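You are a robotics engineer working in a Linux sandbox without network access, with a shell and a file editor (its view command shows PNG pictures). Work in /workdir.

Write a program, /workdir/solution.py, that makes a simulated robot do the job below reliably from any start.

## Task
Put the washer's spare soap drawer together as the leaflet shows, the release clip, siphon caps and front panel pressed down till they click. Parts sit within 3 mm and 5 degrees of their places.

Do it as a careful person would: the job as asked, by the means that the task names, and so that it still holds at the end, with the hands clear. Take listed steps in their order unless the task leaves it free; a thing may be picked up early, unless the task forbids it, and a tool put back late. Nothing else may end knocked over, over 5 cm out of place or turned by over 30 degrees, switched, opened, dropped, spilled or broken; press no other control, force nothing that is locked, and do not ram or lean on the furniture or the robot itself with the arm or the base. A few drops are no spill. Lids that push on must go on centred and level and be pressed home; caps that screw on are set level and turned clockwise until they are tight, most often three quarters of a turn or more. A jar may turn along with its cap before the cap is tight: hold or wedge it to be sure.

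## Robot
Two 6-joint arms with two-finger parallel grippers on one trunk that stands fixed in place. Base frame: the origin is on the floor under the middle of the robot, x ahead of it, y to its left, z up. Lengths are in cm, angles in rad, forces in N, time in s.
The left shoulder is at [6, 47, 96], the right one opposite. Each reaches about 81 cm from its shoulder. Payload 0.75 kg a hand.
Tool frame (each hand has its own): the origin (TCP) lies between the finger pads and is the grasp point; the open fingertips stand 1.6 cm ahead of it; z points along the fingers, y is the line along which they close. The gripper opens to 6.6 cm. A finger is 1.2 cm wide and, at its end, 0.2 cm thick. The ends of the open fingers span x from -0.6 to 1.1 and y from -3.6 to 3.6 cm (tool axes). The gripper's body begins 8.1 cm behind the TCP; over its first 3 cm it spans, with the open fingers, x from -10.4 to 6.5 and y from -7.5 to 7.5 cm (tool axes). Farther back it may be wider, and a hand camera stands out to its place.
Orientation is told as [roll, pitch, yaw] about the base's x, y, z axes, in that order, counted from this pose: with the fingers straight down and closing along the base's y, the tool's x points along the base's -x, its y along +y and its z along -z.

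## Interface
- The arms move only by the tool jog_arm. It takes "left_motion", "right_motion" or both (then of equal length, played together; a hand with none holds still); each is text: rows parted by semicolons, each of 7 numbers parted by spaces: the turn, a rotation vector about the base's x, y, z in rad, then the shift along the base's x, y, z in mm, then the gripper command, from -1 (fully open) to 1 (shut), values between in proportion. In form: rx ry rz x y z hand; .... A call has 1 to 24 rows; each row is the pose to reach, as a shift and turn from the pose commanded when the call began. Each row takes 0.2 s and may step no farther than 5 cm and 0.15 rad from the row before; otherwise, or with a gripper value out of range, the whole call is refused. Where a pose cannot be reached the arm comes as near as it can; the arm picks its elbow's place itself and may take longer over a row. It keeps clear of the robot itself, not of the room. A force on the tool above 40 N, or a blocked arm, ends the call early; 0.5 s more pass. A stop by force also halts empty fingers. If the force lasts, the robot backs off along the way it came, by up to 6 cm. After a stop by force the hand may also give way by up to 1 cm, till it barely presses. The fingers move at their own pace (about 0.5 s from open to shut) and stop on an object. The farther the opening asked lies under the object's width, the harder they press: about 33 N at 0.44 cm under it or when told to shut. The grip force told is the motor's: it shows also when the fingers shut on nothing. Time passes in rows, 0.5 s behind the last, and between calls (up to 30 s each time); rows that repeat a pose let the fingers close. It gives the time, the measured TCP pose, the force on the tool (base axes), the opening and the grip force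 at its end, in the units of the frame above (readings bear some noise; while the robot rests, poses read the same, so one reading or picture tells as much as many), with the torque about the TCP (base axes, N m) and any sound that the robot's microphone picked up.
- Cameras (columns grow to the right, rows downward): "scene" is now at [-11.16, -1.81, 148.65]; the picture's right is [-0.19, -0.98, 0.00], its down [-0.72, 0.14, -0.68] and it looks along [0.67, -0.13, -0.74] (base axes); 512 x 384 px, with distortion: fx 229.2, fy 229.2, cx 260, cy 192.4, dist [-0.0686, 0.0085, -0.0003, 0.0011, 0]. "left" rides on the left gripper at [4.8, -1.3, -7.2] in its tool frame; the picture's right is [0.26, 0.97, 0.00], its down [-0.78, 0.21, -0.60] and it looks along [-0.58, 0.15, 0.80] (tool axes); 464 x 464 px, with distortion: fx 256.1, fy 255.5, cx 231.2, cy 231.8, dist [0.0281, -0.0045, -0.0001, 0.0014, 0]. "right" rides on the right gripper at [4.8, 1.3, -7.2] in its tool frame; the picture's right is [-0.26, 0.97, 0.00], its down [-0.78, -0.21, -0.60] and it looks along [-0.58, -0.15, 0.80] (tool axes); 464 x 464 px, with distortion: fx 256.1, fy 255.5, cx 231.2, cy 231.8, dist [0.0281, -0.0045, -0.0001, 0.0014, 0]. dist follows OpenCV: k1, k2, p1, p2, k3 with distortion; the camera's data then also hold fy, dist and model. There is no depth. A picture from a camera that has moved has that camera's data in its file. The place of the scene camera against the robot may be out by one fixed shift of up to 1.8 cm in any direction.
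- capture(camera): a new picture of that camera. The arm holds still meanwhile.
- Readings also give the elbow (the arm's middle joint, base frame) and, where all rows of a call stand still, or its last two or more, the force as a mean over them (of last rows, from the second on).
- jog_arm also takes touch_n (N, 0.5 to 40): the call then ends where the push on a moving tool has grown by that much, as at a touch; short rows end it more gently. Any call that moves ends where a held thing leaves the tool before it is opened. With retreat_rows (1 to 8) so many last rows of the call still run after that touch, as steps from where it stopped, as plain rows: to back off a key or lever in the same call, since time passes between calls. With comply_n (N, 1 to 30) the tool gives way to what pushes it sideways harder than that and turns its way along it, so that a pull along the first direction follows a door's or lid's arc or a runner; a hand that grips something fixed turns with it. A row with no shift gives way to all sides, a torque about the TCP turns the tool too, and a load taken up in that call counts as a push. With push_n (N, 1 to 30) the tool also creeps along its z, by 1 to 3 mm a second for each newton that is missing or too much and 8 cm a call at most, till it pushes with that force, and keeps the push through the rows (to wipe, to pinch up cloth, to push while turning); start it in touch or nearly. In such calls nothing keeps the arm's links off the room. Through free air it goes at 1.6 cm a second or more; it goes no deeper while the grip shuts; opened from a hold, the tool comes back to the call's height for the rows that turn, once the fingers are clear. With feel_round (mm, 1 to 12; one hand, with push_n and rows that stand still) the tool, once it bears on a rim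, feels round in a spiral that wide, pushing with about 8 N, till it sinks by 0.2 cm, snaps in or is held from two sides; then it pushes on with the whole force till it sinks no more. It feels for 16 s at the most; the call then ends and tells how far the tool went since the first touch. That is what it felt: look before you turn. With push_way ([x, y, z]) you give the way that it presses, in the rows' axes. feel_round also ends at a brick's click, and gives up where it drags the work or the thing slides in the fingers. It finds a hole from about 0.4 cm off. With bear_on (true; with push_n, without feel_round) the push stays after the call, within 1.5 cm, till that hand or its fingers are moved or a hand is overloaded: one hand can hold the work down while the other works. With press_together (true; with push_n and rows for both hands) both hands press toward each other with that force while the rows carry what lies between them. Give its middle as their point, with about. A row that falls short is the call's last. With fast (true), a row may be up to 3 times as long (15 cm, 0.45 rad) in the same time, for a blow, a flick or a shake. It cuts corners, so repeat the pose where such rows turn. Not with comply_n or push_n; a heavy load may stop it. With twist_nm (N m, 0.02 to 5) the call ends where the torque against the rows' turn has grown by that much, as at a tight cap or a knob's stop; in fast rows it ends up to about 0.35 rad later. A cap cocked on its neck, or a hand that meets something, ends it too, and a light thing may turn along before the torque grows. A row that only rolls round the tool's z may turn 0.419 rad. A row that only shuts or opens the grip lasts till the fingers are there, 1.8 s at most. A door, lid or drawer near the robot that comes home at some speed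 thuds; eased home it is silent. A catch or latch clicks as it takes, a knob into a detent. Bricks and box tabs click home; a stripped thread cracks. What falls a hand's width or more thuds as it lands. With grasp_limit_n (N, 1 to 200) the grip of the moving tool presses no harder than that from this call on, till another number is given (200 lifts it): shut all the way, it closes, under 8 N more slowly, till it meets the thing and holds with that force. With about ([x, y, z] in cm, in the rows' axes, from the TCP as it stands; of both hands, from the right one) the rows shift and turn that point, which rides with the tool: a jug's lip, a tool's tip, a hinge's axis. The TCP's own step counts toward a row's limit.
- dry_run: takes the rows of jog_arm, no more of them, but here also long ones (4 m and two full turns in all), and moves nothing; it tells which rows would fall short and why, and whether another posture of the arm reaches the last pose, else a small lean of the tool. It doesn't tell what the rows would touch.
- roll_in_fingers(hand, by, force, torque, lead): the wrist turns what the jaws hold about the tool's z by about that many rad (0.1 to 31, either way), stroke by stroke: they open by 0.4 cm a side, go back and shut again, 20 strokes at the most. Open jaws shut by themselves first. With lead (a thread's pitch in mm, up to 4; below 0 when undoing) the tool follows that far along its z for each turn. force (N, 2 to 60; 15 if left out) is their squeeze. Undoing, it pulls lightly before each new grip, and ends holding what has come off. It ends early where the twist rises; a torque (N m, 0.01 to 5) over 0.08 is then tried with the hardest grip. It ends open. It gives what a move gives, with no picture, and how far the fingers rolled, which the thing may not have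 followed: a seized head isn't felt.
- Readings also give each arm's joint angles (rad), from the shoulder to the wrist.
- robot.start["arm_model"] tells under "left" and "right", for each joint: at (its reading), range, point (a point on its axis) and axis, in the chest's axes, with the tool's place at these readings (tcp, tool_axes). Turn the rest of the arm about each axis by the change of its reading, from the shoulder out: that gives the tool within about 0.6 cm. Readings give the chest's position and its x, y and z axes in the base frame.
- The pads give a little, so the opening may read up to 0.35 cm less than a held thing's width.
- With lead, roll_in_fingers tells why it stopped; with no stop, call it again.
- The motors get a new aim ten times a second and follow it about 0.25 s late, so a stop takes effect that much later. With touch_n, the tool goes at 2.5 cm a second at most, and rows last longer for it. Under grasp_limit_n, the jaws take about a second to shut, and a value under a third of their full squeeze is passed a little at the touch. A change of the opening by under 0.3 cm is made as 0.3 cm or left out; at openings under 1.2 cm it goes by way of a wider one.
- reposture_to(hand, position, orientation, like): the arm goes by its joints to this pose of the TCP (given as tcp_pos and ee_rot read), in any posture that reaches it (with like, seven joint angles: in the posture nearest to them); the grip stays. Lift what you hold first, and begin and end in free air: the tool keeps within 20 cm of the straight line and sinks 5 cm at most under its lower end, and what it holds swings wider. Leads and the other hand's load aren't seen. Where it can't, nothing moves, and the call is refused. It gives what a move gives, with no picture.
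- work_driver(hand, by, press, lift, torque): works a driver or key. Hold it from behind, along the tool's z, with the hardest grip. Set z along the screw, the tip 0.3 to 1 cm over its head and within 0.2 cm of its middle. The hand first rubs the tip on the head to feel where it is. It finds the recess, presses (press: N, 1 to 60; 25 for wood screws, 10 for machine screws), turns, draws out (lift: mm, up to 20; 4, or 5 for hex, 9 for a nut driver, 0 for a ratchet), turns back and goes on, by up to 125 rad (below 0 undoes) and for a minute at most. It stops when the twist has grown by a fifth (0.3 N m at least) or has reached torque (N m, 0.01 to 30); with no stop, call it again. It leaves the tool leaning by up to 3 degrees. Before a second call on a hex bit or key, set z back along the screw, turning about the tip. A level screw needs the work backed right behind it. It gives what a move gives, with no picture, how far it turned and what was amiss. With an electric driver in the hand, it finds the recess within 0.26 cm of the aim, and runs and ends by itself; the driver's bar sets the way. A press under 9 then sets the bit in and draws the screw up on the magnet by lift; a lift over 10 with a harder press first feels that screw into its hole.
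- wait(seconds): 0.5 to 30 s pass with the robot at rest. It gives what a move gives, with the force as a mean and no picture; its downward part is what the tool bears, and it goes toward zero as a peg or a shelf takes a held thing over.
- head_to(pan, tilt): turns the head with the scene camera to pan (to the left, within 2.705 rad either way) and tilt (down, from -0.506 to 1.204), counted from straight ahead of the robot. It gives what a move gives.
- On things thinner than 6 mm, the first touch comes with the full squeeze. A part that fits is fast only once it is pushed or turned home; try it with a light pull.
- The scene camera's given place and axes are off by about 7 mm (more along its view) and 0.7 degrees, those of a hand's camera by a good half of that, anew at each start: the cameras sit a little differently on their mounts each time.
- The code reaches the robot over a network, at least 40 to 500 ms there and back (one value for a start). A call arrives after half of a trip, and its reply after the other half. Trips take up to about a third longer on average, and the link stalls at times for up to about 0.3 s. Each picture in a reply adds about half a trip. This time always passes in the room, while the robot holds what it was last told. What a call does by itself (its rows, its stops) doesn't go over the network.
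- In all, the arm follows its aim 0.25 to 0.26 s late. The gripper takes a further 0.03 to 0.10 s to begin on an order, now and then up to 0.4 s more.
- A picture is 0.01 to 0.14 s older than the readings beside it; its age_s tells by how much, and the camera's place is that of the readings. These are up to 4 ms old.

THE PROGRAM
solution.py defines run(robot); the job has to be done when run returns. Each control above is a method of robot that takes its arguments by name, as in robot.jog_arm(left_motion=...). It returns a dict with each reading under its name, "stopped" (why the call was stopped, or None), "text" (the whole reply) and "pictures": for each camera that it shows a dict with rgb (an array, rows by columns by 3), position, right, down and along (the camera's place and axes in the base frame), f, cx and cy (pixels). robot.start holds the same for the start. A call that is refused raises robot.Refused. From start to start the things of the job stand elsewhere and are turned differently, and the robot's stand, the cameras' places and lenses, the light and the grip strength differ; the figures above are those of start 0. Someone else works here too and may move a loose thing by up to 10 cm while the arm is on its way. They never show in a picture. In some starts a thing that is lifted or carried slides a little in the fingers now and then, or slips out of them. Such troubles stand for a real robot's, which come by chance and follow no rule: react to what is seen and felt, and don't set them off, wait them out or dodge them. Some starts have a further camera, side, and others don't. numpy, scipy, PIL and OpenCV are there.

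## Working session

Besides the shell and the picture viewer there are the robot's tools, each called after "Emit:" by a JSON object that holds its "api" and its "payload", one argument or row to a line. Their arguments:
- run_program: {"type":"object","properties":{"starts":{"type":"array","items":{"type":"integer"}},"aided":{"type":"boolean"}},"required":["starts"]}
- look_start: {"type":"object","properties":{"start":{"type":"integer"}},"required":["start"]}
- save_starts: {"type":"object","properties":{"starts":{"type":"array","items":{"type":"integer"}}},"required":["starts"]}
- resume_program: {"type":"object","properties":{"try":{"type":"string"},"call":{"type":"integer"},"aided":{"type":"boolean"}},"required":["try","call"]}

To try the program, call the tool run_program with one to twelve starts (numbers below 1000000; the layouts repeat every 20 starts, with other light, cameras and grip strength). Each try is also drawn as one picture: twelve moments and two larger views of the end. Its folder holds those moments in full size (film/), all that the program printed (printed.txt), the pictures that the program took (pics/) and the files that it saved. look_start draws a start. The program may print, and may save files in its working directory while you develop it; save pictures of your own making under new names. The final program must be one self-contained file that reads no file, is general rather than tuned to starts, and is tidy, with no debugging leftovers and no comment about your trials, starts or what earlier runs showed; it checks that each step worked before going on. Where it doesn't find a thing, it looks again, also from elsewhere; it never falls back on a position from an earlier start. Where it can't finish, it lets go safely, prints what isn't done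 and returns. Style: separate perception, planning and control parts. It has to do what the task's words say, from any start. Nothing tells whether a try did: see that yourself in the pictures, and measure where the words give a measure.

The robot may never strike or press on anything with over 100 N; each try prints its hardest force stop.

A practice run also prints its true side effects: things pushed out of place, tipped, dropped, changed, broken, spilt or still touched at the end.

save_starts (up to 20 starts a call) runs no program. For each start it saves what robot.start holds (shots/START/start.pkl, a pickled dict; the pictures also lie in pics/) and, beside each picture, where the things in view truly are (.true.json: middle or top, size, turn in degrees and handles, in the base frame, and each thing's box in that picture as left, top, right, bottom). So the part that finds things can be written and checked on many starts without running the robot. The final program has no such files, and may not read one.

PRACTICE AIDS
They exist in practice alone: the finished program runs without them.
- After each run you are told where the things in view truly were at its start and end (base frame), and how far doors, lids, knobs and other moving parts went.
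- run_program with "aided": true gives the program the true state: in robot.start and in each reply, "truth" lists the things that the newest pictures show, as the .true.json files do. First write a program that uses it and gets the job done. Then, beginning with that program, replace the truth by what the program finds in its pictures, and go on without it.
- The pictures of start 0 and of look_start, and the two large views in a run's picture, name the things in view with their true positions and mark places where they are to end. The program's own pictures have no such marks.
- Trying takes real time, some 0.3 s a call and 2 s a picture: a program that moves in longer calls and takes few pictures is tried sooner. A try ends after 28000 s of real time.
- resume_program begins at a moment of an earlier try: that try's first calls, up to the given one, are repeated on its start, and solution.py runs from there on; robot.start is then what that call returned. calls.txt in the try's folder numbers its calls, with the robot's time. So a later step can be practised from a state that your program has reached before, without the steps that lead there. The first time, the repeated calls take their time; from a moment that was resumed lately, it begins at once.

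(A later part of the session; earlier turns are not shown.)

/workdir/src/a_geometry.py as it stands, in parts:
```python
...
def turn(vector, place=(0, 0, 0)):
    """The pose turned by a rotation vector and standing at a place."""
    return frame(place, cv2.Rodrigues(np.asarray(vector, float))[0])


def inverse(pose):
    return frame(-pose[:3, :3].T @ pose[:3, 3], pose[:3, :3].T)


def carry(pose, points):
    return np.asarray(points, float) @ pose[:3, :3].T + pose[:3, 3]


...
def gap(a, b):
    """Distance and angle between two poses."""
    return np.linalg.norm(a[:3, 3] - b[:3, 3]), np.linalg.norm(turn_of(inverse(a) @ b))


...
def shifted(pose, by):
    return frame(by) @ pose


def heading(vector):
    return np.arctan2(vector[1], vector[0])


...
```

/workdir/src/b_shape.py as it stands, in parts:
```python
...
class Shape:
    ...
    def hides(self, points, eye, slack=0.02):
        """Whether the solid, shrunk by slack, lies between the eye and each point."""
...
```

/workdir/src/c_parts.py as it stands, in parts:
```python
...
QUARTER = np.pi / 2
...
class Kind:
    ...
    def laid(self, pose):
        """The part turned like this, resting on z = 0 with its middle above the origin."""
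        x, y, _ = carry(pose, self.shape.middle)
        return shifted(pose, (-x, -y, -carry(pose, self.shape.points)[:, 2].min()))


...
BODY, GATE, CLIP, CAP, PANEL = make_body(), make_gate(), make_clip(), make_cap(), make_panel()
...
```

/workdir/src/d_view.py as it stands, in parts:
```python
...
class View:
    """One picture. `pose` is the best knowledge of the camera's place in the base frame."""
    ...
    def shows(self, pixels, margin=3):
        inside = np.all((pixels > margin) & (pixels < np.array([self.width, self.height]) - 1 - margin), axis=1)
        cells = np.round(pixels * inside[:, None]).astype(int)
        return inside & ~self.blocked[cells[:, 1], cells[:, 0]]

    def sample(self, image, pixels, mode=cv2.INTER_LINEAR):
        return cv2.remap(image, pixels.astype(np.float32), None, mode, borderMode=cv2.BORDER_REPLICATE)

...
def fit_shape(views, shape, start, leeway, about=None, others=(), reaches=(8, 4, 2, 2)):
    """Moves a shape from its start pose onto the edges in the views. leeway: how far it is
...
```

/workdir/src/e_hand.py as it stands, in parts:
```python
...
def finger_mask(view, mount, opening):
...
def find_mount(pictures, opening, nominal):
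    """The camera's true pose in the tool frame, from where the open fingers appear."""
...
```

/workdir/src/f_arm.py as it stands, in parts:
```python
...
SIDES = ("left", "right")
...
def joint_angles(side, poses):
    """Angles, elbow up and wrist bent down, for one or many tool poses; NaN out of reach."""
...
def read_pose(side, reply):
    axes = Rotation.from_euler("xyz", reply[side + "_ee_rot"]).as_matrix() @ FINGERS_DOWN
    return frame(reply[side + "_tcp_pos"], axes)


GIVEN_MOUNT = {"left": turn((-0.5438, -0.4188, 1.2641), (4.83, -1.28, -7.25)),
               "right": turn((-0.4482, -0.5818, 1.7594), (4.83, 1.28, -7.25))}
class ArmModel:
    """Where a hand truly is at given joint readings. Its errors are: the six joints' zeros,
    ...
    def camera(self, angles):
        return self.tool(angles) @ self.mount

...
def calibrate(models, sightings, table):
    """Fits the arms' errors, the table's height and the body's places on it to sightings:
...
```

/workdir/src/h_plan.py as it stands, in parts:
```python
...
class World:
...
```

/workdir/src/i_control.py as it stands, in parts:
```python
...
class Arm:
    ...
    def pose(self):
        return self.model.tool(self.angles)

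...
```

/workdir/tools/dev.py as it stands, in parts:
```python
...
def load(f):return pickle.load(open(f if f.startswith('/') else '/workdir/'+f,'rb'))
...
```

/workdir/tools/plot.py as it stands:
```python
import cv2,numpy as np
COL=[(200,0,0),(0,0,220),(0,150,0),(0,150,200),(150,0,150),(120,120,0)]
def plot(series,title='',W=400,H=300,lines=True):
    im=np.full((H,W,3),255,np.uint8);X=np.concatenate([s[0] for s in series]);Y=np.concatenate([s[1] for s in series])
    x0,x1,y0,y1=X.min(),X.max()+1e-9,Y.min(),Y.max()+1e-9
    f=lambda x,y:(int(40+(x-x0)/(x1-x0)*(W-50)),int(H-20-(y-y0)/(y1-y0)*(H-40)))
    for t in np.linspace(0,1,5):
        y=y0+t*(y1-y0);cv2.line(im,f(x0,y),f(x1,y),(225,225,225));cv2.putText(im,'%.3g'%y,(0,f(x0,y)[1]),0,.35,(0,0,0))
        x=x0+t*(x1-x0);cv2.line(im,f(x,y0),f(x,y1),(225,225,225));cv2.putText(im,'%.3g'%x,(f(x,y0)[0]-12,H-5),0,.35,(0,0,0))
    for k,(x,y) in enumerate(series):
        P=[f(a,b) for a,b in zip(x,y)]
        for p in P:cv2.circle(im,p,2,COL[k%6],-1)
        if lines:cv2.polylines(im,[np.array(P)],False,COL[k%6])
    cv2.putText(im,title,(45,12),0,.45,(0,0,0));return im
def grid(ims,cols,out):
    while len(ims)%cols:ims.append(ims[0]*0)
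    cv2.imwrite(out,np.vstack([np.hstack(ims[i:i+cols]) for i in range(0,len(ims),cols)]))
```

Emit:
{"api": "run_program", "payload": {
  "starts": [2,3,4,6,8,9,11,15,17,18,19],
  "aided": true
}}

```text
start 2: the program ran to its end; ended at 96 s after 38 calls; force stops 0; side effects: none; picture: runs/013_start2/film.png
truly, at the start (base frame, cm): soap drawer body middle [48.6, 6.2, 76.4], turned -81.0 degrees; softener insert middle [31.7, 23.1, 75.9], turned 158.0 degrees; bleach insert middle [26.8, -0.8, 75.9], turned 44.0 degrees; liquid detergent gate middle [35.3, -9.5, 76.8], turned 49.0 degrees; siphon cap middle [45.8, -9.5, 74.9], turned -147.0 degrees; siphon cap middle [59.4, -6.7, 76.4], turned 32.0 degrees; release clip middle [54.9, -11.9, 75.1], turned -143.0 degrees; drawer front panel middle [33.5, 6.8, 77.6], turned -90.0 degrees; almond nougat box middle [35.0, 35.0, 75.3], turned -88.0 degrees; saffron tin middle [49.5, 35.5, 75.2], turned -95.0 degrees; olive soap box middle [34.0, 43.8, 75.7], turned -88.0 degrees; sewing kit tin middle [48.0, 44.0, 75.2], turned -92.0 degrees; soap drawer leaflet middle [74.1, 6.0, 87.3], turned -84.0 degrees
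truly, at the end (base frame, cm): soap drawer body middle [48.6, 6.2, 76.4], turned -81.0 degrees; softener insert middle [31.7, 23.1, 75.9], turned 158.0 degrees; bleach insert middle [26.8, -0.8, 75.9], turned 44.0 degrees; liquid detergent gate middle [35.3, -9.5, 76.8], turned 49.0 degrees; siphon cap middle [45.8, -9.5, 74.9], turned -147.0 degrees; siphon cap middle [59.4, -6.7, 76.4], turned 32.0 degrees; release clip middle [54.9, -11.9, 75.1], turned -143.0 degrees; drawer front panel middle [33.5, 6.8, 77.6], turned -90.0 degrees; almond nougat box middle [35.0, 35.0, 75.3], turned -88.0 degrees; olive soap box middle [34.0, 43.8, 75.7], turned -88.0 degrees; sewing kit tin middle [48.0, 44.0, 75.2], turned -92.0 degrees; saffron tin middle [49.5, 35.5, 75.2], turned -95.0 degrees; brown parcel carton back bottom flap middle [31.6, 62.5, 75.2], turned to 0.0 degrees (shut 90.0, open 0.0); brown parcel carton back wall middle [41.0, 62.5, 75.2], turned to 178.0 degrees (shut 90.0, open 0.0)
truly, parts that move: brown parcel carton back bottom flap turns from 90 (shut) to 0 (open) degrees: 0 at the start, 0 to 0 on the way, 0 at the end; brown parcel carton right wall turns from 90 (shut) to 0 (open) degrees: 2 at the start, 2 to 2 on the way, 2 at the end; brown parcel carton back wall turns from 90 (shut) to 0 (open) degrees: 178 at the start, 178 to 178 on the way, 178 at the end; brown parcel carton back top flap turns from 90 (shut) to 0 (open) degrees: 0 at the start, 0 to 0 on the way, 0 at the end
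calls 39 pics 12 cpu 1

start 3: the program ran to its end; ended at 88 s after 36 calls; force stops 0; side effects: none; picture: runs/013_start3/film.png
truly, at the start (base frame, cm): soap drawer body middle [49.1, 7.1, 76.4], turned -87.0 degrees; softener insert middle [42.0, 25.6, 75.9], turned 54.0 degrees; bleach insert middle [31.1, 18.1, 75.9], turned -136.0 degrees; liquid detergent gate middle [58.6, 27.3, 76.8], turned 79.0 degrees; siphon cap middle [53.4, -4.7, 76.4], turned 18.0 degrees; siphon cap middle [46.4, -16.9, 76.4], turned -20.0 degrees; release clip middle [62.2, -16.2, 75.1], turned -43.0 degrees; drawer front panel middle [31.9, 1.9, 77.6], turned -113.0 degrees; almond nougat box middle [35.0, 35.0, 75.3], turned -88.0 degrees; saffron tin middle [49.5, 35.5, 75.2], turned -95.0 degrees; olive soap box middle [34.0, 43.8, 75.7], turned -88.0 degrees; sewing kit tin middle [48.0, 44.0, 75.2], turned -92.0 degrees; soap drawer leaflet middle [77.5, 5.7, 87.3], turned -90.0 degrees
truly, at the end (base frame, cm): soap drawer body middle [49.1, 7.1, 76.4], turned -87.0 degrees; softener insert middle [42.0, 25.6, 75.9], turned 54.0 degrees; bleach insert middle [31.1, 18.1, 75.9], turned -136.0 degrees; liquid detergent gate middle [58.6, 27.3, 76.8], turned 79.0 degrees; siphon cap middle [53.4, -4.7, 76.4], turned 18.0 degrees; siphon cap middle [46.4, -16.9, 76.4], turned -20.0 degrees; release clip middle [62.2, -16.2, 75.1], turned -43.0 degrees; drawer front panel middle [31.9, 1.9, 77.6], turned -113.0 degrees; almond nougat box middle [35.0, 35.0, 75.3], turned -88.0 degrees; olive soap box middle [34.0, 43.8, 75.7], turned -88.0 degrees; sewing kit tin middle [48.0, 44.0, 75.2], turned -92.0 degrees; saffron tin middle [49.5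, 35.5, 75.2], turned -95.0 degrees; brown parcel carton right bottom flap middle [32.0, 59.0, 74.5], turned to -0.0 degrees (shut 90.0, open 0.0); brown parcel carton back bottom flap middle [31.6, 62.5, 75.2], turned to 0.0 degrees (shut 90.0, open 0.0); brown parcel carton back wall middle [41.0, 62.5, 75.2], turned to 178.0 degrees (shut 90.0, open 0.0); brown parcel carton right top flap middle [50.0, 59.0, 74.5], turned to -0.0 degrees (shut 90.0, open 0.0)
truly, parts that move: brown parcel carton right bottom flap turns from 90 (shut) to 0 (open) degrees: -0 at the start, -0 to -0 on the way, -0 at the end; brown parcel carton back bottom flap turns from 90 (shut) to 0 (open) degrees: 0 at the start, 0 to 0 on the way, 0 at the end; brown parcel carton right wall turns from 90 (shut) to 0 (open) degrees: 2 at the start, 2 to 2 on the way, 2 at the end; brown parcel carton back wall turns from 90 (shut) to 0 (open) degrees: 178 at the start, 178 to 178 on the way, 178 at the end; brown parcel carton right top flap turns from 90 (shut) to 0 (open) degrees: -0 at the start, -0 to -0 on the way, -0 at the end; brown parcel carton back top flap turns from 90 (shut) to 0 (open) degrees: 0 at the start, 0 to 0 on the way, 0 at the end
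calls 37 pics 12 cpu 1

start 4: the program ran to its end; ended at 99 s after 38 calls; force stops 0; side effects: none; picture: runs/013_start4/film.png
truly, at the start (base frame, cm): soap drawer body middle [48.6, -0.7, 76.4], turned 79.0 degrees; softener insert middle [47.6, 14.2, 75.9], turned -83.0 degrees; bleach insert middle [32.4, -19.6, 75.9], turned -57.0 degrees; liquid detergent gate middle [33.3, 13.2, 76.8], turned 172.0 degrees; siphon cap middle [55.4, -18.0, 76.4], turned -5.0 degrees; siphon cap middle [46.1, -21.5, 74.9], turned -127.0 degrees; release clip middle [59.4, -22.7, 75.1], turned -100.0 degrees; drawer front panel middle [30.9, -1.2, 77.6], turned -76.0 degrees; almond nougat box middle [35.0, 25.0, 75.3], turned -88.0 degrees; olive soap box middle [34.0, 33.8, 75.7], turned -88.0 degrees; saffron tin middle [49.5, 25.5, 75.2], turned -95.0 degrees
truly, at the end (base frame, cm): soap drawer body middle [48.6, -0.7, 76.4], turned 79.0 degrees; softener insert middle [47.6, 14.2, 75.9], turned -83.0 degrees; bleach insert middle [32.4, -19.6, 75.9], turned -57.0 degrees; liquid detergent gate middle [33.3, 13.2, 76.8], turned 172.0 degrees; siphon cap middle [55.4, -18.0, 76.4], turned -5.0 degrees; siphon cap middle [46.1, -21.5, 74.9], turned -127.0 degrees; release clip middle [59.4, -22.7, 75.1], turned -100.0 degrees; drawer front panel middle [30.9, -1.2, 77.6], turned -76.0 degrees; olive soap box middle [34.0, 33.8, 75.7], turned -88.0 degrees; almond nougat box middle [35.0, 25.0, 75.3], turned -88.0 degrees; brown parcel carton back bottom flap middle [31.6, 52.5, 75.2], turned to 0.0 degrees (shut 90.0, open 0.0); brown parcel carton back wall middle [41.0, 52.5, 75.2], turned to 178.0 degrees (shut 90.0, open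 0.0); sewing kit tin middle [48.0, 34.0, 75.2], turned -92.0 degrees; saffron tin middle [49.5, 25.5, 75.2], turned -95.0 degrees; brown parcel carton back top flap middle [50.4, 52.5, 75.2], turned to 0.0 degrees (shut 90.0, open 0.0); brown parcel carton front bottom flap middle [31.6, 69.5, 74.2], turned to 0.0 degrees (shut 90.0, open 0.0)
truly, parts that move: brown parcel carton right bottom flap turns from 90 (shut) to 0 (open) degrees: -0 at the start, -0 to -0 on the way, -0 at the end; brown parcel carton back bottom flap turns from 90 (shut) to 0 (open) degrees: 0 at the start, 0 to 0 on the way, 0 at the end; brown parcel carton right wall turns from 90 (shut) to 0 (open) degrees: 2 at the start, 2 to 2 on the way, 2 at the end; brown parcel carton back wall turns from 90 (shut) to 0 (open) degrees: 178 at the start, 178 to 178 on the way, 178 at the end; brown parcel carton back top flap turns from 90 (shut) to 0 (open) degrees: 0 at the start, 0 to 0 on the way, 0 at the end; brown parcel carton right top flap turns from 90 (shut) to 0 (open) degrees: -0 at the start, -0 to -0 on the way, -0 at the end; brown parcel carton front bottom flap turns from 90 (shut) to 0 (open) degrees: 0 at the start, 0 to 0 on the way, 0 at the end
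calls 39 pics 12 cpu 1

start 6: the program ran to its end; ended at 84 s after 33 calls; force stops 0; side effects: none; picture: runs/013_start6/film.png
truly, at the start (base frame, cm): soap drawer body middle [48.8, 12.5, 76.4], turned -68.0 degrees; softener insert middle [27.1, -2.7, 75.9], turned -158.0 degrees; bleach insert middle [33.5, -13.6, 75.9], turned 112.0 degrees; liquid detergent gate middle [31.2, 21.0, 76.8], turned 119.0 degrees; siphon cap middle [40.5, -5.2, 74.9], turned 36.0 degrees; siphon cap middle [59.4, -12.9, 76.4], turned 21.0 degrees; release clip middle [52.4, -8.2, 75.1], turned 174.0 degrees; drawer front panel middle [33.3, 5.0, 77.6], turned -90.0 degrees; almond nougat box middle [35.0, 35.0, 75.3], turned -88.0 degrees; saffron tin middle [49.5, 35.5, 75.2], turned -95.0 degrees; olive soap box middle [34.0, 43.8, 75.7], turned -88.0 degrees
truly, at the end (base frame, cm): soap drawer body middle [48.8, 12.5, 76.4], turned -68.0 degrees; softener insert middle [27.1, -2.7, 75.9], turned -158.0 degrees; bleach insert middle [33.5, -13.6, 75.9], turned 112.0 degrees; liquid detergent gate middle [31.2, 21.0, 76.8], turned 119.0 degrees; siphon cap middle [40.5, -5.2, 74.9], turned 36.0 degrees; siphon cap middle [59.4, -12.9, 76.4], turned 21.0 degrees; release clip middle [52.4, -8.2, 75.1], turned 174.0 degrees; drawer front panel middle [33.3, 5.0, 77.6], turned -90.0 degrees; almond nougat box middle [35.0, 35.0, 75.3], turned -88.0 degrees; olive soap box middle [34.0, 43.8, 75.7], turned -88.0 degrees; sewing kit tin middle [48.0, 44.0, 75.2], turned -92.0 degrees; saffron tin middle [49.5, 35.5, 75.2], turned -95.0 degrees; brown parcel carton back bottom flap middle [31.6, 62.5, 75.2], turned to 0.0 degrees (shut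 90.0, open 0.0); brown parcel carton right wall middle [41.0, 59.0, 74.5], turned to 2.0 degrees (shut 90.0, open 0.0); brown parcel carton back wall middle [41.0, 62.5, 75.2], turned to 178.0 degrees (shut 90.0, open 0.0); brown parcel carton right top flap middle [50.0, 59.0, 74.5], turned to -0.0 degrees (shut 90.0, open 0.0)
truly, parts that move: brown parcel carton right bottom flap turns from 90 (shut) to 0 (open) degrees: -0 at the start, -0 to -0 on the way, -0 at the end; brown parcel carton back bottom flap turns from 90 (shut) to 0 (open) degrees: 0 at the start, 0 to 0 on the way, 0 at the end; brown parcel carton right wall turns from 90 (shut) to 0 (open) degrees: 2 at the start, 2 to 2 on the way, 2 at the end; brown parcel carton back wall turns from 90 (shut) to 0 (open) degrees: 178 at the start, 178 to 178 on the way, 178 at the end; brown parcel carton right top flap turns from 90 (shut) to 0 (open) degrees: -0 at the start, -0 to -0 on the way, -0 at the end; brown parcel carton back top flap turns from 90 (shut) to 0 (open) degrees: 0 at the start, 0 to 0 on the way, 0 at the end
calls 34 pics 12 cpu 1

start 8: the program ran to its end; ended at 78 s after 35 calls; force stops 0; side effects: none; picture: runs/013_start8/film.png
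truly, at the start (base frame, cm): soap drawer body middle [57.0, 1.9, 76.4], turned -99.0 degrees; softener insert middle [53.9, 20.6, 75.9], turned -75.0 degrees; bleach insert middle [44.9, -18.6, 75.9], turned -166.0 degrees; liquid detergent gate middle [32.5, 14.4, 76.8], turned 88.0 degrees; siphon cap middle [55.0, -13.9, 76.4], turned 0.0 degrees; siphon cap middle [57.9, -20.1, 76.4], turned -33.0 degrees; release clip middle [60.0, -15.2, 75.1], turned 142.0 degrees; drawer front panel middle [39.4, -0.5, 75.2], turned 89.0 degrees; almond nougat box middle [40.0, 30.0, 75.3], turned -88.0 degrees; saffron tin middle [54.5, 30.5, 75.2], turned -95.0 degrees; olive soap box middle [39.0, 38.8, 75.7], turned -88.0 degrees
truly, at the end (base frame, cm): soap drawer body middle [57.0, 1.9, 76.4], turned -99.0 degrees; softener insert middle [53.9, 20.6, 75.9], turned -75.0 degrees; bleach insert middle [44.9, -18.6, 75.9], turned -166.0 degrees; liquid detergent gate middle [32.5, 14.4, 76.8], turned 88.0 degrees; siphon cap middle [55.0, -13.9, 76.4], turned 0.0 degrees; siphon cap middle [57.9, -20.1, 76.4], turned -33.0 degrees; release clip middle [60.0, -15.2, 75.1], turned 142.0 degrees; drawer front panel middle [39.4, -0.5, 75.2], turned 89.0 degrees; olive soap box middle [39.0, 38.8, 75.7], turned -88.0 degrees; almond nougat box middle [40.0, 30.0, 75.3], turned -88.0 degrees; brown parcel carton back bottom flap middle [36.6, 57.5, 75.2], turned to 0.0 degrees (shut 90.0, open 0.0); sewing kit tin middle [53.0, 39.0, 75.2], turned -92.0 degrees; saffron tin middle [54.5, 30.5, 75.2], turned -95.0 degrees; brown parcel carton back wall middle [46.0, 57.5, 75.2], turned to 178.0 degrees (shut 90.0, open 0.0)
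truly, parts that move: brown parcel carton right bottom flap turns from 90 (shut) to 0 (open) degrees: -0 at the start, -0 to -0 on the way, -0 at the end; brown parcel carton back bottom flap turns from 90 (shut) to 0 (open) degrees: 0 at the start, 0 to 0 on the way, 0 at the end; brown parcel carton right wall turns from 90 (shut) to 0 (open) degrees: 2 at the start, 2 to 2 on the way, 2 at the end; brown parcel carton back wall turns from 90 (shut) to 0 (open) degrees: 178 at the start, 178 to 178 on the way, 178 at the end; brown parcel carton right top flap turns from 90 (shut) to 0 (open) degrees: -0 at the start, -0 to -0 on the way, -0 at the end; brown parcel carton back top flap turns from 90 (shut) to 0 (open) degrees: 0 at the start, 0 to 0 on the way, 0 at the end
calls 36 pics 12 cpu 1

start 9: the program ran to its end; ended at 91 s after 34 calls; force stops 0; side effects: none; picture: runs/013_start9/film.png
truly, at the start (base frame, cm): soap drawer body middle [51.2, 7.1, 76.4], turned -163.0 degrees; softener insert middle [27.6, 10.9, 75.9], turned -167.0 degrees; bleach insert middle [29.5, -9.1, 75.9], turned 12.0 degrees; liquid detergent gate middle [40.9, 24.8, 76.8], turned 89.0 degrees; siphon cap middle [44.0, -9.5, 76.4], turned 9.0 degrees; siphon cap middle [45.9, -14.0, 76.4], turned 32.0 degrees; release clip middle [60.9, -9.0, 75.1], turned -127.0 degrees; drawer front panel middle [34.7, 9.6, 77.6], turned -87.0 degrees; almond nougat box middle [35.0, 35.0, 75.3], turned -88.0 degrees; saffron tin middle [49.5, 35.5, 75.2], turned -95.0 degrees; olive soap box middle [34.0, 43.8, 75.7], turned -88.0 degrees; soap drawer leaflet middle [76.1, 10.5, 87.3], turned -90.0 degrees; sewing kit tin middle [48.0, 44.0, 75.2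], turned -92.0 degrees
truly, at the end (base frame, cm): soap drawer body middle [51.2, 7.1, 76.4], turned -163.0 degrees; softener insert middle [27.6, 10.9, 75.9], turned -167.0 degrees; bleach insert middle [29.5, -9.1, 75.9], turned 12.0 degrees; liquid detergent gate middle [40.9, 24.8, 76.8], turned 89.0 degrees; siphon cap middle [44.0, -9.5, 76.4], turned 9.0 degrees; siphon cap middle [45.9, -14.0, 76.4], turned 32.0 degrees; release clip middle [60.9, -9.0, 75.1], turned -127.0 degrees; drawer front panel middle [34.7, 9.6, 77.6], turned -87.0 degrees; almond nougat box middle [35.0, 35.0, 75.3], turned -88.0 degrees; olive soap box middle [34.0, 43.8, 75.7], turned -88.0 degrees; sewing kit tin middle [48.0, 44.0, 75.2], turned -92.0 degrees; saffron tin middle [49.5, 35.5, 75.2], turned -95.0 degrees; brown parcel carton right bottom flap middle [32.0, 59.0, 74.5], turned to -0.0 degrees (shut 90.0, open 0.0); brown parcel carton back bottom flap middle [31.6, 62.5, 75.2], turned to 0.0 degrees (shut 90.0, open 0.0); brown parcel carton back wall middle [41.0, 62.5, 75.2], turned to 178.0 degrees (shut 90.0, open 0.0); brown parcel carton right top flap middle [50.0, 59.0, 74.5], turned to -0.0 degrees (shut 90.0, open 0.0)
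truly, parts that move: brown parcel carton right bottom flap turns from 90 (shut) to 0 (open) degrees: -0 at the start, -0 to -0 on the way, -0 at the end; brown parcel carton back bottom flap turns from 90 (shut) to 0 (open) degrees: 0 at the start, 0 to 0 on the way, 0 at the end; brown parcel carton right wall turns from 90 (shut) to 0 (open) degrees: 2 at the start, 2 to 2 on the way, 2 at the end; brown parcel carton back wall turns from 90 (shut) to 0 (open) degrees: 178 at the start, 178 to 178 on the way, 178 at the end; brown parcel carton right top flap turns from 90 (shut) to 0 (open) degrees: -0 at the start, -0 to -0 on the way, -0 at the end; brown parcel carton back top flap turns from 90 (shut) to 0 (open) degrees: 0 at the start, 0 to 0 on the way, 0 at the end
calls 35 pics 12 cpu 1

start 11: the program ran to its end; ended at 85 s after 35 calls; force stops 0; side effects: none; picture: runs/013_start11/film.png
truly, at the start (base frame, cm): soap drawer body middle [54.1, 0.6, 76.4], turned -173.0 degrees; softener insert middle [34.2, 20.5, 75.9], turned 138.0 degrees; bleach insert middle [32.2, -20.9, 75.9], turned -105.0 degrees; liquid detergent gate middle [48.9, 17.6, 76.8], turned -50.0 degrees; siphon cap middle [55.0, -18.6, 76.4], turned 5.0 degrees; siphon cap middle [46.6, -18.1, 76.4], turned -7.0 degrees; release clip middle [59.7, -19.1, 75.1], turned 124.0 degrees; drawer front panel middle [34.6, 2.9, 77.6], turned -63.0 degrees; almond nougat box middle [35.0, 30.0, 75.3], turned -88.0 degrees; saffron tin middle [49.5, 30.5, 75.2], turned -95.0 degrees; olive soap box middle [34.0, 38.8, 75.7], turned -88.0 degrees; sewing kit tin middle [48.0, 39.0, 75.2], turned -92.0 degrees; soap drawer leaflet middle [75.7, 0.2,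 87.3], turned -89.0 degrees
truly, at the end (base frame, cm): soap drawer body middle [54.1, 0.6, 76.4], turned -173.0 degrees; softener insert middle [34.2, 20.5, 75.9], turned 138.0 degrees; bleach insert middle [32.2, -20.9, 75.9], turned -105.0 degrees; liquid detergent gate middle [48.9, 17.6, 76.8], turned -50.0 degrees; siphon cap middle [55.0, -18.6, 76.4], turned 5.0 degrees; siphon cap middle [46.6, -18.1, 76.4], turned -7.0 degrees; release clip middle [59.7, -19.1, 75.1], turned 124.0 degrees; drawer front panel middle [34.6, 2.9, 77.6], turned -63.0 degrees; olive soap box middle [34.0, 38.8, 75.7], turned -88.0 degrees; almond nougat box middle [35.0, 30.0, 75.3], turned -88.0 degrees; brown parcel carton right bottom flap middle [32.0, 54.0, 74.5], turned to -0.0 degrees (shut 90.0, open 0.0); brown parcel carton back bottom flap middle [31.6, 57.5, 75.2], turned to 0.0 degrees (shut 90.0, open 0.0); sewing kit tin middle [48.0, 39.0, 75.2], turned -92.0 degrees; saffron tin middle [49.5, 30.5, 75.2], turned -95.0 degrees; brown parcel carton back wall middle [41.0, 57.5, 75.2], turned to 178.0 degrees (shut 90.0, open 0.0); brown parcel carton right top flap middle [50.0, 54.0, 74.5], turned to -0.0 degrees (shut 90.0, open 0.0)
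truly, parts that move: brown parcel carton right bottom flap turns from 90 (shut) to 0 (open) degrees: -0 at the start, -0 to -0 on the way, -0 at the end; brown parcel carton back bottom flap turns from 90 (shut) to 0 (open) degrees: 0 at the start, 0 to 0 on the way, 0 at the end; brown parcel carton right wall turns from 90 (shut) to 0 (open) degrees: 2 at the start, 2 to 2 on the way, 2 at the end; brown parcel carton back wall turns from 90 (shut) to 0 (open) degrees: 178 at the start, 178 to 178 on the way, 178 at the end; brown parcel carton right top flap turns from 90 (shut) to 0 (open) degrees: -0 at the start, -0 to -0 on the way, -0 at the end; brown parcel carton back top flap turns from 90 (shut) to 0 (open) degrees: 0 at the start, 0 to 0 on the way, 0 at the end
calls 36 pics 12 cpu 1

start 15: the program ran to its end; ended at 78 s after 32 calls; force stops 0; side effects: none; picture: runs/013_start15/film.png
truly, at the start (base frame, cm): soap drawer body middle [50.2, 17.5, 76.4], turned -90.0 degrees; softener insert middle [26.8, 21.4, 75.9], turned 18.0 degrees; bleach insert middle [39.6, -4.8, 75.9], turned 82.0 degrees; liquid detergent gate middle [43.5, 35.5, 76.8], turned -116.0 degrees; siphon cap middle [48.1, 3.7, 76.4], turned -31.0 degrees; siphon cap middle [53.4, 2.2, 74.9], turned -68.0 degrees; release clip middle [60.4, 4.5, 75.1], turned 152.0 degrees; drawer front panel middle [34.4, 12.3, 75.2], turned 87.0 degrees; almond nougat box middle [35.0, 45.0, 75.3], turned -88.0 degrees; saffron tin middle [49.5, 45.5, 75.2], turned -95.0 degrees; olive soap box middle [34.0, 53.8, 75.7], turned -88.0 degrees; sewing kit tin middle [48.0, 54.0, 75.2], turned -92.0 degrees; soap drawer leaflet middle [75.8, 19.8, 87.3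], turned -92.0 degrees
truly, at the end (base frame, cm): soap drawer body middle [50.2, 17.5, 76.4], turned -90.0 degrees; softener insert middle [26.8, 21.4, 75.9], turned 18.0 degrees; bleach insert middle [39.6, -4.8, 75.9], turned 82.0 degrees; liquid detergent gate middle [43.5, 35.5, 76.8], turned -116.0 degrees; siphon cap middle [48.1, 3.7, 76.4], turned -31.0 degrees; siphon cap middle [53.4, 2.2, 74.9], turned -68.0 degrees; release clip middle [60.4, 4.5, 75.1], turned 152.0 degrees; drawer front panel middle [34.4, 12.3, 75.2], turned 87.0 degrees; almond nougat box middle [35.0, 45.0, 75.3], turned -88.0 degrees; olive soap box middle [34.0, 53.8, 75.7], turned -88.0 degrees; saffron tin middle [49.5, 45.5, 75.2], turned -95.0 degrees; sewing kit tin middle [48.0, 54.0, 75.2], turned -92.0 degrees
truly, parts that move: brown parcel carton right top flap turns from 90 (shut) to 0 (open) degrees: -0 at the start, -0 to -0 on the way, -0 at the end; brown parcel carton back top flap turns from 90 (shut) to 0 (open) degrees: 0 at the start, 0 to 0 on the way, 0 at the end; brown parcel carton right wall turns from 90 (shut) to 0 (open) degrees: 2 at the start, 2 to 2 on the way, 2 at the end; brown parcel carton back wall turns from 90 (shut) to 0 (open) degrees: 178 at the start, 178 to 178 on the way, 178 at the end; brown parcel carton back bottom flap turns from 90 (shut) to 0 (open) degrees: 0 at the start, 0 to 0 on the way, 0 at the end; brown parcel carton right bottom flap turns from 90 (shut) to 0 (open) degrees: -0 at the start, -0 to -0 on the way, -0 at the end
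none right 4
calls 33 pics 11 cpu 1

start 17: the program ran to its end; ended at 102 s after 35 calls; force stops 0; side effects: none; picture: runs/013_start17/film.png
truly, at the start (base frame, cm): soap drawer body middle [53.3, -4.9, 76.4], turned -93.0 degrees; softener insert middle [34.6, 15.0, 75.9], turned -52.0 degrees; bleach insert middle [39.2, -20.8, 75.9], turned -84.0 degrees; liquid detergent gate middle [54.3, 11.7, 76.8], turned 20.0 degrees; siphon cap middle [50.3, -17.6, 76.4], turned -3.0 degrees; siphon cap middle [48.3, -25.0, 76.4], turned -22.0 degrees; release clip middle [55.3, -20.6, 75.1], turned 105.0 degrees; drawer front panel middle [32.4, -6.8, 75.2], turned 81.0 degrees; almond nougat box middle [35.0, 25.0, 75.3], turned -88.0 degrees; olive soap box middle [34.0, 33.8, 75.7], turned -88.0 degrees; saffron tin middle [49.5, 25.5, 75.2], turned -95.0 degrees
truly, at the end (base frame, cm): soap drawer body middle [53.3, -4.9, 76.4], turned -93.0 degrees; softener insert middle [34.6, 15.0, 75.9], turned -52.0 degrees; bleach insert middle [39.2, -20.8, 75.9], turned -84.0 degrees; liquid detergent gate middle [54.3, 11.7, 76.8], turned 20.0 degrees; siphon cap middle [50.3, -17.6, 76.4], turned -3.0 degrees; siphon cap middle [48.3, -25.0, 76.4], turned -22.0 degrees; release clip middle [55.3, -20.6, 75.1], turned 105.0 degrees; drawer front panel middle [32.4, -6.8, 75.2], turned 81.0 degrees; olive soap box middle [34.0, 33.8, 75.7], turned -88.0 degrees; almond nougat box middle [35.0, 25.0, 75.3], turned -88.0 degrees; brown parcel carton back bottom flap middle [31.6, 52.5, 75.2], turned to 0.0 degrees (shut 90.0, open 0.0); brown parcel carton back wall middle [41.0, 52.5, 75.2], turned to 178.0 degrees (shut 90.0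, open 0.0); sewing kit tin middle [48.0, 34.0, 75.2], turned -92.0 degrees; saffron tin middle [49.5, 25.5, 75.2], turned -95.0 degrees; brown parcel carton right top flap middle [50.0, 49.0, 74.5], turned to -0.0 degrees (shut 90.0, open 0.0); brown parcel carton back top flap middle [50.4, 52.5, 75.2], turned to 0.0 degrees (shut 90.0, open 0.0)
truly, parts that move: brown parcel carton right bottom flap turns from 90 (shut) to 0 (open) degrees: -0 at the start, -0 to -0 on the way, -0 at the end; brown parcel carton back bottom flap turns from 90 (shut) to 0 (open) degrees: 0 at the start, 0 to 0 on the way, 0 at the end; brown parcel carton right wall turns from 90 (shut) to 0 (open) degrees: 2 at the start, 2 to 2 on the way, 2 at the end; brown parcel carton back wall turns from 90 (shut) to 0 (open) degrees: 178 at the start, 178 to 178 on the way, 178 at the end; brown parcel carton back top flap turns from 90 (shut) to 0 (open) degrees: 0 at the start, 0 to 0 on the way, 0 at the end; brown parcel carton right top flap turns from 90 (shut) to 0 (open) degrees: -0 at the start, -0 to -0 on the way, -0 at the end
calls 36 pics 12 cpu 1

start 18: the program ran to its end; ended at 103 s after 37 calls; force stops 0; side effects: none; picture: runs/013_start18/film.png
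truly, at the start (base frame, cm): soap drawer body middle [56.7, 0.4, 76.4], turned -100.0 degrees; softener insert middle [45.6, 21.2, 75.9], turned -94.0 degrees; bleach insert middle [39.3, -9.6, 75.9], turned -116.0 degrees; liquid detergent gate middle [57.8, 21.9, 76.8], turned 111.0 degrees; siphon cap middle [46.3, -12.5, 76.4], turned 12.0 degrees; siphon cap middle [47.1, -17.4, 76.4], turned 26.0 degrees; release clip middle [60.7, -17.5, 75.1], turned -96.0 degrees; drawer front panel middle [35.3, 5.5, 75.2], turned 72.0 degrees; almond nougat box middle [40.0, 30.0, 75.3], turned -88.0 degrees; olive soap box middle [39.0, 38.8, 75.7], turned -88.0 degrees; saffron tin middle [54.5, 30.5, 75.2], turned -95.0 degrees; sewing kit tin middle [53.0, 39.0, 75.2], turned -92.0 degrees
truly, at the end (base frame, cm): soap drawer body middle [56.7, 0.4, 76.4], turned -100.0 degrees; softener insert middle [45.6, 21.2, 75.9], turned -94.0 degrees; bleach insert middle [39.3, -9.6, 75.9], turned -116.0 degrees; liquid detergent gate middle [57.8, 21.9, 76.8], turned 111.0 degrees; siphon cap middle [46.3, -12.5, 76.4], turned 12.0 degrees; siphon cap middle [47.1, -17.4, 76.4], turned 26.0 degrees; release clip middle [60.7, -17.5, 75.1], turned -96.0 degrees; drawer front panel middle [35.3, 5.5, 75.2], turned 72.0 degrees; olive soap box middle [39.0, 38.8, 75.7], turned -88.0 degrees; almond nougat box middle [40.0, 30.0, 75.3], turned -88.0 degrees; brown parcel carton right bottom flap middle [37.0, 54.0, 74.5], turned to -0.0 degrees (shut 90.0, open 0.0); brown parcel carton back bottom flap middle [36.6, 57.5, 75.2], turned to 0.0 degrees (shut 90.0, open 0.0); sewing kit tin middle [53.0, 39.0, 75.2], turned -92.0 degrees; saffron tin middle [54.5, 30.5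, 75.2], turned -95.0 degrees; brown parcel carton back wall middle [46.0, 57.5, 75.2], turned to 178.0 degrees (shut 90.0, open 0.0)
truly, parts that move: brown parcel carton right bottom flap turns from 90 (shut) to 0 (open) degrees: -0 at the start, -0 to -0 on the way, -0 at the end; brown parcel carton back bottom flap turns from 90 (shut) to 0 (open) degrees: 0 at the start, 0 to 0 on the way, 0 at the end; brown parcel carton right wall turns from 90 (shut) to 0 (open) degrees: 2 at the start, 2 to 2 on the way, 2 at the end; brown parcel carton back wall turns from 90 (shut) to 0 (open) degrees: 178 at the start, 178 to 178 on the way, 178 at the end; brown parcel carton right top flap turns from 90 (shut) to 0 (open) degrees: -0 at the start, -0 to -0 on the way, -0 at the end; brown parcel carton back top flap turns from 90 (shut) to 0 (open) degrees: 0 at the start, 0 to 0 on the way, 0 at the end
calls 38 pics 12 cpu 1

start 19: the program ran to its end; ended at 86 s after 34 calls; force stops 0; side effects: none; picture: runs/013_start19/film.png
truly, at the start (base frame, cm): soap drawer body middle [50.2, 6.6, 76.4], turned 0.0 degrees; softener insert middle [33.1, 19.2, 75.9], turned 139.0 degrees; bleach insert middle [34.7, -14.4, 75.9], turned 170.0 degrees; liquid detergent gate middle [47.8, 24.2, 76.8], turned 170.0 degrees; siphon cap middle [43.1, -7.0, 76.4], turned -15.0 degrees; siphon cap middle [46.4, -13.4, 74.9], turned 75.0 degrees; release clip middle [58.5, -14.4, 75.1], turned -120.0 degrees; drawer front panel middle [30.4, 1.4, 75.2], turned 105.0 degrees; almond nougat box middle [35.0, 35.0, 75.3], turned -88.0 degrees; saffron tin middle [49.5, 35.5, 75.2], turned -95.0 degrees; olive soap box middle [34.0, 43.8,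 75.7], turned -88.0 degrees; sewing kit tin middle [48.0, 44.0, 75.2], turned -92.0 degrees; soap drawer leaflet middle [74.9, 14.5, 87.3], turned -85.0 degrees
truly, at the end (base frame, cm): soap drawer body middle [50.2, 6.6, 76.4], turned 0.0 degrees; softener insert middle [33.1, 19.2, 75.9], turned 139.0 degrees; bleach insert middle [34.7, -14.4, 75.9], turned 170.0 degrees; liquid detergent gate middle [47.8, 24.2, 76.8], turned 170.0 degrees; siphon cap middle [43.1, -7.0, 76.4], turned -15.0 degrees; siphon cap middle [46.4, -13.4, 74.9], turned 75.0 degrees; release clip middle [58.5, -14.4, 75.1], turned -120.0 degrees; drawer front panel middle [30.4, 1.4, 75.2], turned 105.0 degrees; almond nougat box middle [35.0, 35.0, 75.3], turned -88.0 degrees; olive soap box middle [34.0, 43.8, 75.7], turned -88.0 degrees; sewing kit tin middle [48.0, 44.0, 75.2], turned -92.0 degrees; saffron tin middle [49.5, 35.5, 75.2], turned -95.0 degrees; brown parcel carton back bottom flap middle [31.6, 62.5, 75.2], turned to 0.0 degrees (shut 90.0, open 0.0); brown parcel carton back wall middle [41.0, 62.5, 75.2], turned to 178.0 degrees (shut 90.0, open 0.0); brown parcel carton right top flap middle [50.0, 59.0, 74.5], turned to -0.0 degrees (shut 90.0, open 0.0)
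truly, parts that move: brown parcel carton back bottom flap turns from 90 (shut) to 0 (open) degrees: 0 at the start, 0 to 0 on the way, 0 at the end; brown parcel carton right wall turns from 90 (shut) to 0 (open) degrees: 2 at the start, 2 to 2 on the way, 2 at the end; brown parcel carton back wall turns from 90 (shut) to 0 (open) degrees: 178 at the start, 178 to 178 on the way, 178 at the end; brown parcel carton right top flap turns from 90 (shut) to 0 (open) degrees: -0 at the start, -0 to -0 on the way, -0 at the end; brown parcel carton back top flap turns from 90 (shut) to 0 (open) degrees: 0 at the start, 0 to 0 on the way, 0 at the end
calls 35 pics 12 cpu 1
```

```bash
cd /workdir
cat > src/g_find.py <<'E'


# ======================================================================================
# Perception: searching for the body
# ======================================================================================

AREA = np.array([(16.0, 72.0), (-46.0, 56.0)])      # the part of the table that is searched


def area_grid(cell, height):
    x, y = np.meshgrid(*(np.arange(low, high, cell) + cell / 2 for low, high in AREA), indexing="ij")
    return np.dstack([x, y, np.full_like(x, height)])


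def from_above(view, image, grid, mode=cv2.INTER_LINEAR):
    """An image of the view laid out on a grid of points, and which of them the view shows."""
    near = carry(inverse(view.pose), grid.reshape(-1, 3))
    pixels = view.pixels(near)
    shown = view.shows(pixels) & (near[:, 2] > 1)
    return view.sample(image, pixels.reshape(*grid.shape[:2], 2), mode), shown.reshape(grid.shape[:2])


def edge_directions(view, height, cell):
    """The edges in a level plane, as vectors at twice the angle of their normals."""
    fine = area_grid(cell / 4, height)
    picture, shown = from_above(view, np.log(cv2.GaussianBlur(view.rgb.mean(axis=2), (0, 0), 0.7) + 12), fine)
    slope = (cv2.Scharr(picture, -1, 0, 1) + 1j * cv2.Scharr(picture, -1, 1, 0)) / 32
    field = slope ** 2 / (np.abs(slope) ** 2 + 0.04 ** 2) * shown
    field = cv2.GaussianBlur(np.dstack([field.real, field.imag]).astype(np.float32), (0, 0), 2.5)
    return field[2::4, 2::4]


def peaks(scores, apart, count):
    """Indices of the highest scores that lie more than `apart` cells from each other."""
    scores, found = scores.copy(), []
    for _ in range(count):
        found.append(np.unravel_index(np.argmax(scores), scores.shape))
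        scores[tuple(slice(max(0, at - apart), at + apart + 1) for at in found[-1])] = -np.inf
    return found


def body_guesses(view, table, count=5):
    """Poses at which the tops of the body's walls would lie on edges of the picture."""
    cell, half, yaws = 0.4, 36, np.radians(range(0, 360, 4))
    points, tangents = BODY.shape.points, BODY.shape.tangents
    scores = 0
    for height in (3.58, 4.8):
        field = edge_directions(view, table + height, cell)
        tops = np.abs(points[:, 2] - height) < 0.03
        layers = []
        for yaw in yaws:
            cells = np.round(carry(turn(Z * yaw), points[tops])[:, :2] / cell).astype(int) + half
            angles = 2 * (heading(tangents[tops].T) + yaw + QUARTER)
            pattern = np.zeros((2 * half + 1, 2 * half + 1, 2), np.float32)
            np.add.at(pattern, tuple(cells.T), np.c_[np.cos(angles), np.sin(angles)])
            layers.append(sum(cv2.filter2D(field[..., k], -1, pattern[..., k], borderType=cv2.BORDER_CONSTANT) for k in (0, 1)))
        scores = scores + np.array(layers)
    grid = area_grid(cell, table)
    return [turn(Z * yaws[yaw], grid[row, column]) for yaw, row, column in peaks(scores, 3, count)]


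def sight_body(view, guesses, others=()):
    """The best fit of the body, free in all six ways, from any of the guesses."""
    leeway = [0.06] * 3 + [1.5] * 3
    fits = [fit_shape([view], BODY.shape, guess, leeway, others=others, reaches=(12, 8, 4, 2)) for guess in guesses]
    best = max(fits, key=lambda fit: fit.count * fit.share)
    return fit_shape([view], BODY.shape, best.pose, leeway, others=others, reaches=(4, 2, 2))
E
cat > tools/sv.py <<'E'
exec(open('/workdir/tools/dev.py').read())
import time
KEY={'drawer body':'body','detergent gate':'gate','release clip':'clip','softener insert':'softener','bleach insert':'bleach','siphon cap':'siphon','front panel':'panel'}
def true_pose(t,kind):
    R=turn(Z*np.radians(t['yaw']))@turn(X*np.radians(t['tilt'])) if kind is not CAP else turn(Z*np.radians(t['yaw']))@turn(Y*np.radians(t['tilt']))@turn(Z*QUARTER)
    return shifted(kind.laid(R),(*t['centre'][:2],74))
def true_things(n):
    D={(t['name'],tuple(t['centre'])):t for f in sorted(glob.glob(f'/workdir/shots/{n}/pics/*.true.json')) for t in json.load(open(f))['things']};T=list(D.values())
    w=World()
    for th in w.things:
        t=[t for t in T if KEY[th.name] in t['name']][0];T.remove(t);th.pose=true_pose(t,th.kind)
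    return w
LAY=[0,1,2,3,4,6,8,9,11,15,17,18,19]
def survey_views(n):
    R=load(glob.glob(f'/workdir/runs/01[23]_start{n}/rec.pkl')[0]);S=R[0][2]
    pics={h:[o['pictures'][h] for nm,k,o in R if nm=='capture' and k['camera']==h] for h in SIDES};V=[];M={}
    for h in SIDES:
        f=find_mount(pics[h][:4],6.6,GIVEN_MOUNT[h]);M[h]=ArmModel(h,f.pose)
        off=np.array(S['pictures'][h]['position'])-(read_pose(h,S)@GIVEN_MOUNT[h])[:3,3]
        for p in pics[h]:
            v=View(p);v.side=h;v.angles=joint_angles(h,shifted(v.pose,-off)@inverse(GIVEN_MOUNT[h]));v.pose=M[h].camera(v.angles);v.blocked=finger_mask(v,f.pose,6.6);V.append(v)
    return V,M
E
cat > /tmp/t1.py <<'E'
exec(open('/workdir/tools/sv.py').read())
for n in map(int,sys.argv[1:]):
    V,M=survey_views(n);w=true_things(n);s='';t=time.time();S=[]
    for v in V:
        G=body_guesses(v,74);f=sight_body(v,G);d,a=gap(f.pose,w.body.pose)
        ok=d<4 and a<.2
        s+=f" {'+' if ok else '-'}{f.share:.2f}/{f.count:.0f}"
        if ok and f.share>.6 and f.count>250:S.append((v.side,v.angles,inverse(v.pose)@f.pose,0))
    print(n,s,'%.1fs'%((time.time()-t)/len(V)),flush=True)
    M,tb,P=calibrate(M,S,74)
    for v in V:v.pose=M[v.side].camera(v.angles)
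    pickle.dump(([(v.side,v.angles,v.pose) for v in V],{h:(M[h].mount,M[h].errors) for h in M},tb,P[0]),open(f'/tmp/cal{n}.pkl','wb'))
E
(python3 /tmp/t1.py 0 1 2 3 4 6 > /tmp/o1 &  python3 /tmp/t1.py 8 9 11 15 17 18 19 > /tmp/o2; wait); cat /tmp/o1 /tmp/o2
```

```text
0  +0.78/1119 +0.79/423 -0.34/458 +0.72/689 +0.80/965 +0.79/853 +0.81/1113 +0.82/442 +0.75/628 +0.77/1135 +0.80/945 +0.79/1131 1.3s
1  +0.55/492 -0.47/233 +0.74/923 +0.79/760 +0.83/913 +0.79/938 +0.52/653 +0.69/578 +0.74/835 -0.34/319 +0.72/1011 1.4s
2  +0.71/988 +0.66/271 -0.22/288 -0.18/275 +0.81/914 +0.77/846 +0.75/1079 +0.79/650 -0.17/240 +0.74/995 +0.82/978 +0.73/974 1.3s
3  +0.80/1177 -0.29/361 -0.37/482 +0.83/606 +0.81/899 +0.81/1187 +0.77/1056 +0.86/717 +0.69/525 +0.80/1125 +0.81/907 +0.79/900 1.4s
4  +0.79/991 -0.16/202 +0.80/491 +0.87/577 +0.82/872 +0.78/857 +0.72/982 -0.26/198 +0.69/661 +0.69/486 +0.83/913 +0.87/784 1.3s
6  +0.74/963 -0.21/265 +0.66/764 +0.76/537 +0.84/979 +0.78/1171 +0.72/873 -0.13/177 +0.82/766 +0.67/774 +0.80/922 +0.74/1083 1.3s
8  +0.60/864 +0.73/533 -0.19/241 +0.78/589 +0.81/805 +0.71/714 +0.71/1105 +0.86/920 +0.70/589 +0.67/861 +0.83/970 +0.77/1131 1.3s
9  +0.76/1047 -0.35/253 -0.19/251 +0.86/817 +0.85/917 +0.80/1143 +0.71/810 -0.22/300 +0.86/508 +0.88/590 +0.82/963 +0.78/782 1.4s
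11  +0.50/726 +0.90/506 -0.17/257 +0.77/643 +0.77/849 +0.73/668 +0.66/813 +0.87/640 +0.71/595 +0.60/546 +0.86/928 +0.77/920 1.2s
15  +0.79/790 -0.35/219 -0.21/298 +0.86/515 +0.84/897 +0.80/1044 +0.72/660 +0.73/548 +0.90/792 +0.80/782 +0.83/1092 1.2s
17  +0.69/880 -0.27/414 +0.75/485 +0.79/826 +0.83/1044 +0.80/703 +0.76/697 +0.77/388 +0.42/504 +0.80/986 +0.83/1029 +0.84/919 1.3s
18  +0.64/980 +0.76/521 -0.30/321 +0.68/1026 +0.81/928 +0.83/967 +0.74/1176 +0.82/517 -0.25/205 +0.76/624 +0.83/1070 +0.76/780 1.3s
19  +0.68/907 -0.21/253 +0.65/880 +0.84/582 +0.83/899 +0.77/1008 +0.62/822 -0.23/352 +0.80/628 +0.74/605 +0.79/971 +0.75/779 1.0s
```

```bash
cd /workdir; cat >> tools/sv.py <<'E'
def cal_views(n):
    R=load(glob.glob(f'/workdir/runs/01[23]_start{n}/rec.pkl')[0]);vs,ms,tb,B=load(f'/tmp/cal{n}.pkl');V=[]
    for o,(h,q,T) in zip([o for nm,k,o in R if nm=='capture'],vs):
        v=View(o['pictures'][h]);v.side=h;v.angles=q;v.pose=T;v.blocked=finger_mask(v,ms[h][0],6.6);V.append(v)
    w=true_things(n);G=B@inverse(w.body.pose)
    for t in w.things:t.pose=G@t.pose
    w.table=tb
    return V,w,{h:ArmModel(h,*ms[h]) for h in ms}
E
cat > /tmp/t2.py <<'E'
exec(open('/workdir/tools/sv.py').read())
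cols={'white':(255,255,255),'orange':(0,140,255),'red':(0,0,255),'blue':(255,80,0),'green':(0,255,0),'grey':(160,100,160),'table':(120,160,60)}
ims=[];im2=[]
for n in LAY:
    V,w,M=cal_views(n);im=np.zeros((300,300,3),np.uint8);W=[]
    for v in V:
        sm=cv2.GaussianBlur(v.rgb,(0,0),1)
        def samp(P,own):
            eye=v.pose[:3,3];near=carry(inverse(v.pose),P);px=v.pixels(near);k=v.shows(px)&(near[:,2]>1)
            for t in w.things:
                if t is not own:k&=~t.kind.shape.hides(carry(inverse(t.pose),P),carry(inverse(t.pose),eye),-.4)
            return v.sample(sm,px[k][None])[0] if k.any() else np.zeros((0,3))
        r=np.random.default_rng(0);B=samp(carry(w.body.pose,r.uniform((-7,-8,1),(7,8,3),(200,3))),w.body)
        if len(B)<30:continue
        wb=np.median(B/B.mean(1,keepdims=True),0);W.append(wb)
        S=[('table',samp(np.c_[w.body.pose[:2,3]+r.uniform((-22,-18),(10,18),(200,2)),np.full(200,w.table)],None))]
        for t in w.parts:
            sh=t.kind.shape;S.append((t.kind.colour,samp(carry(t.pose,sh.middle+r.uniform(-.25,.25,(25,3))*np.diff(sh.span)[:,0]),t)))
        for c,s in S:
            L=np.log(s/wb+6);a=L[:,0]-L[:,1];b=L[:,2]-L[:,1]
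            for x,y in zip(a,b):
                f=lambda u:np.sign(u)*np.sqrt(abs(u))
                im[int(np.clip(150-f(y)*100,0,299)),int(np.clip(150+f(x)*100,0,299))]=cols[c]
    for u in(-1,-.5,-.25,-.1,0,.1,.25,.5,1):
        k=int(150+f(u)*100);im[k,::6]=90;im[::6,k]=90
    cv2.putText(im,str(n),(5,16),0,.5,(0,255,255));ims.append(im);print(n,W[0],W[-1],np.std(W[:4],0)*100)
cv2.imwrite('v/a.png',np.vstack([np.hstack((ims+[im*0]*2)[i:i+5]) for i in(0,5,10)]))
E
python3 /tmp/t2.py
```

```text
0 [1.04 1.   0.96] [1.02 1.02 0.96] [0.71 0.05 0.71]
1 [0.96 1.02 1.02] [0.98 1.02 1.01] [0.28 0.12 0.26]
2 [1.02 1.01 0.97] [1.02 1.01 0.97] [0.62 0.03 0.71]
3 [1.   1.01 0.99] [0.99 1.01 0.99] [0.8  0.05 0.75]
4 [1.01 0.99 1.  ] [1.02 0.99 0.99] [0.46 0.18 0.34]
6 [1.02 1.02 0.96] [1.01 1.02 0.97] [0.4  0.02 0.44]
8 [1.06 1.01 0.93] [1.02 1.01 0.97] [0.36 0.1  0.26]
9 [1.01 1.02 0.97] [1.   1.01 0.98] [0.22 0.08 0.2 ]
11 [1.02 1.01 0.96] [1.03 1.02 0.96] [0.19 0.04 0.17]
15 [1.03 1.01 0.97] [1.03 1.   0.96] [1.08 0.12 1.06]
17 [0.99 1.   1.01] [0.9  1.02 1.08] [0.56 0.05 0.52]
18 [1.02 1.02 0.96] [1.02 1.02 0.97] [0.83 0.07 0.79]
19 [1.02 1.02 0.97] [1.   1.01 0.99] [0.1  0.05 0.14]
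```

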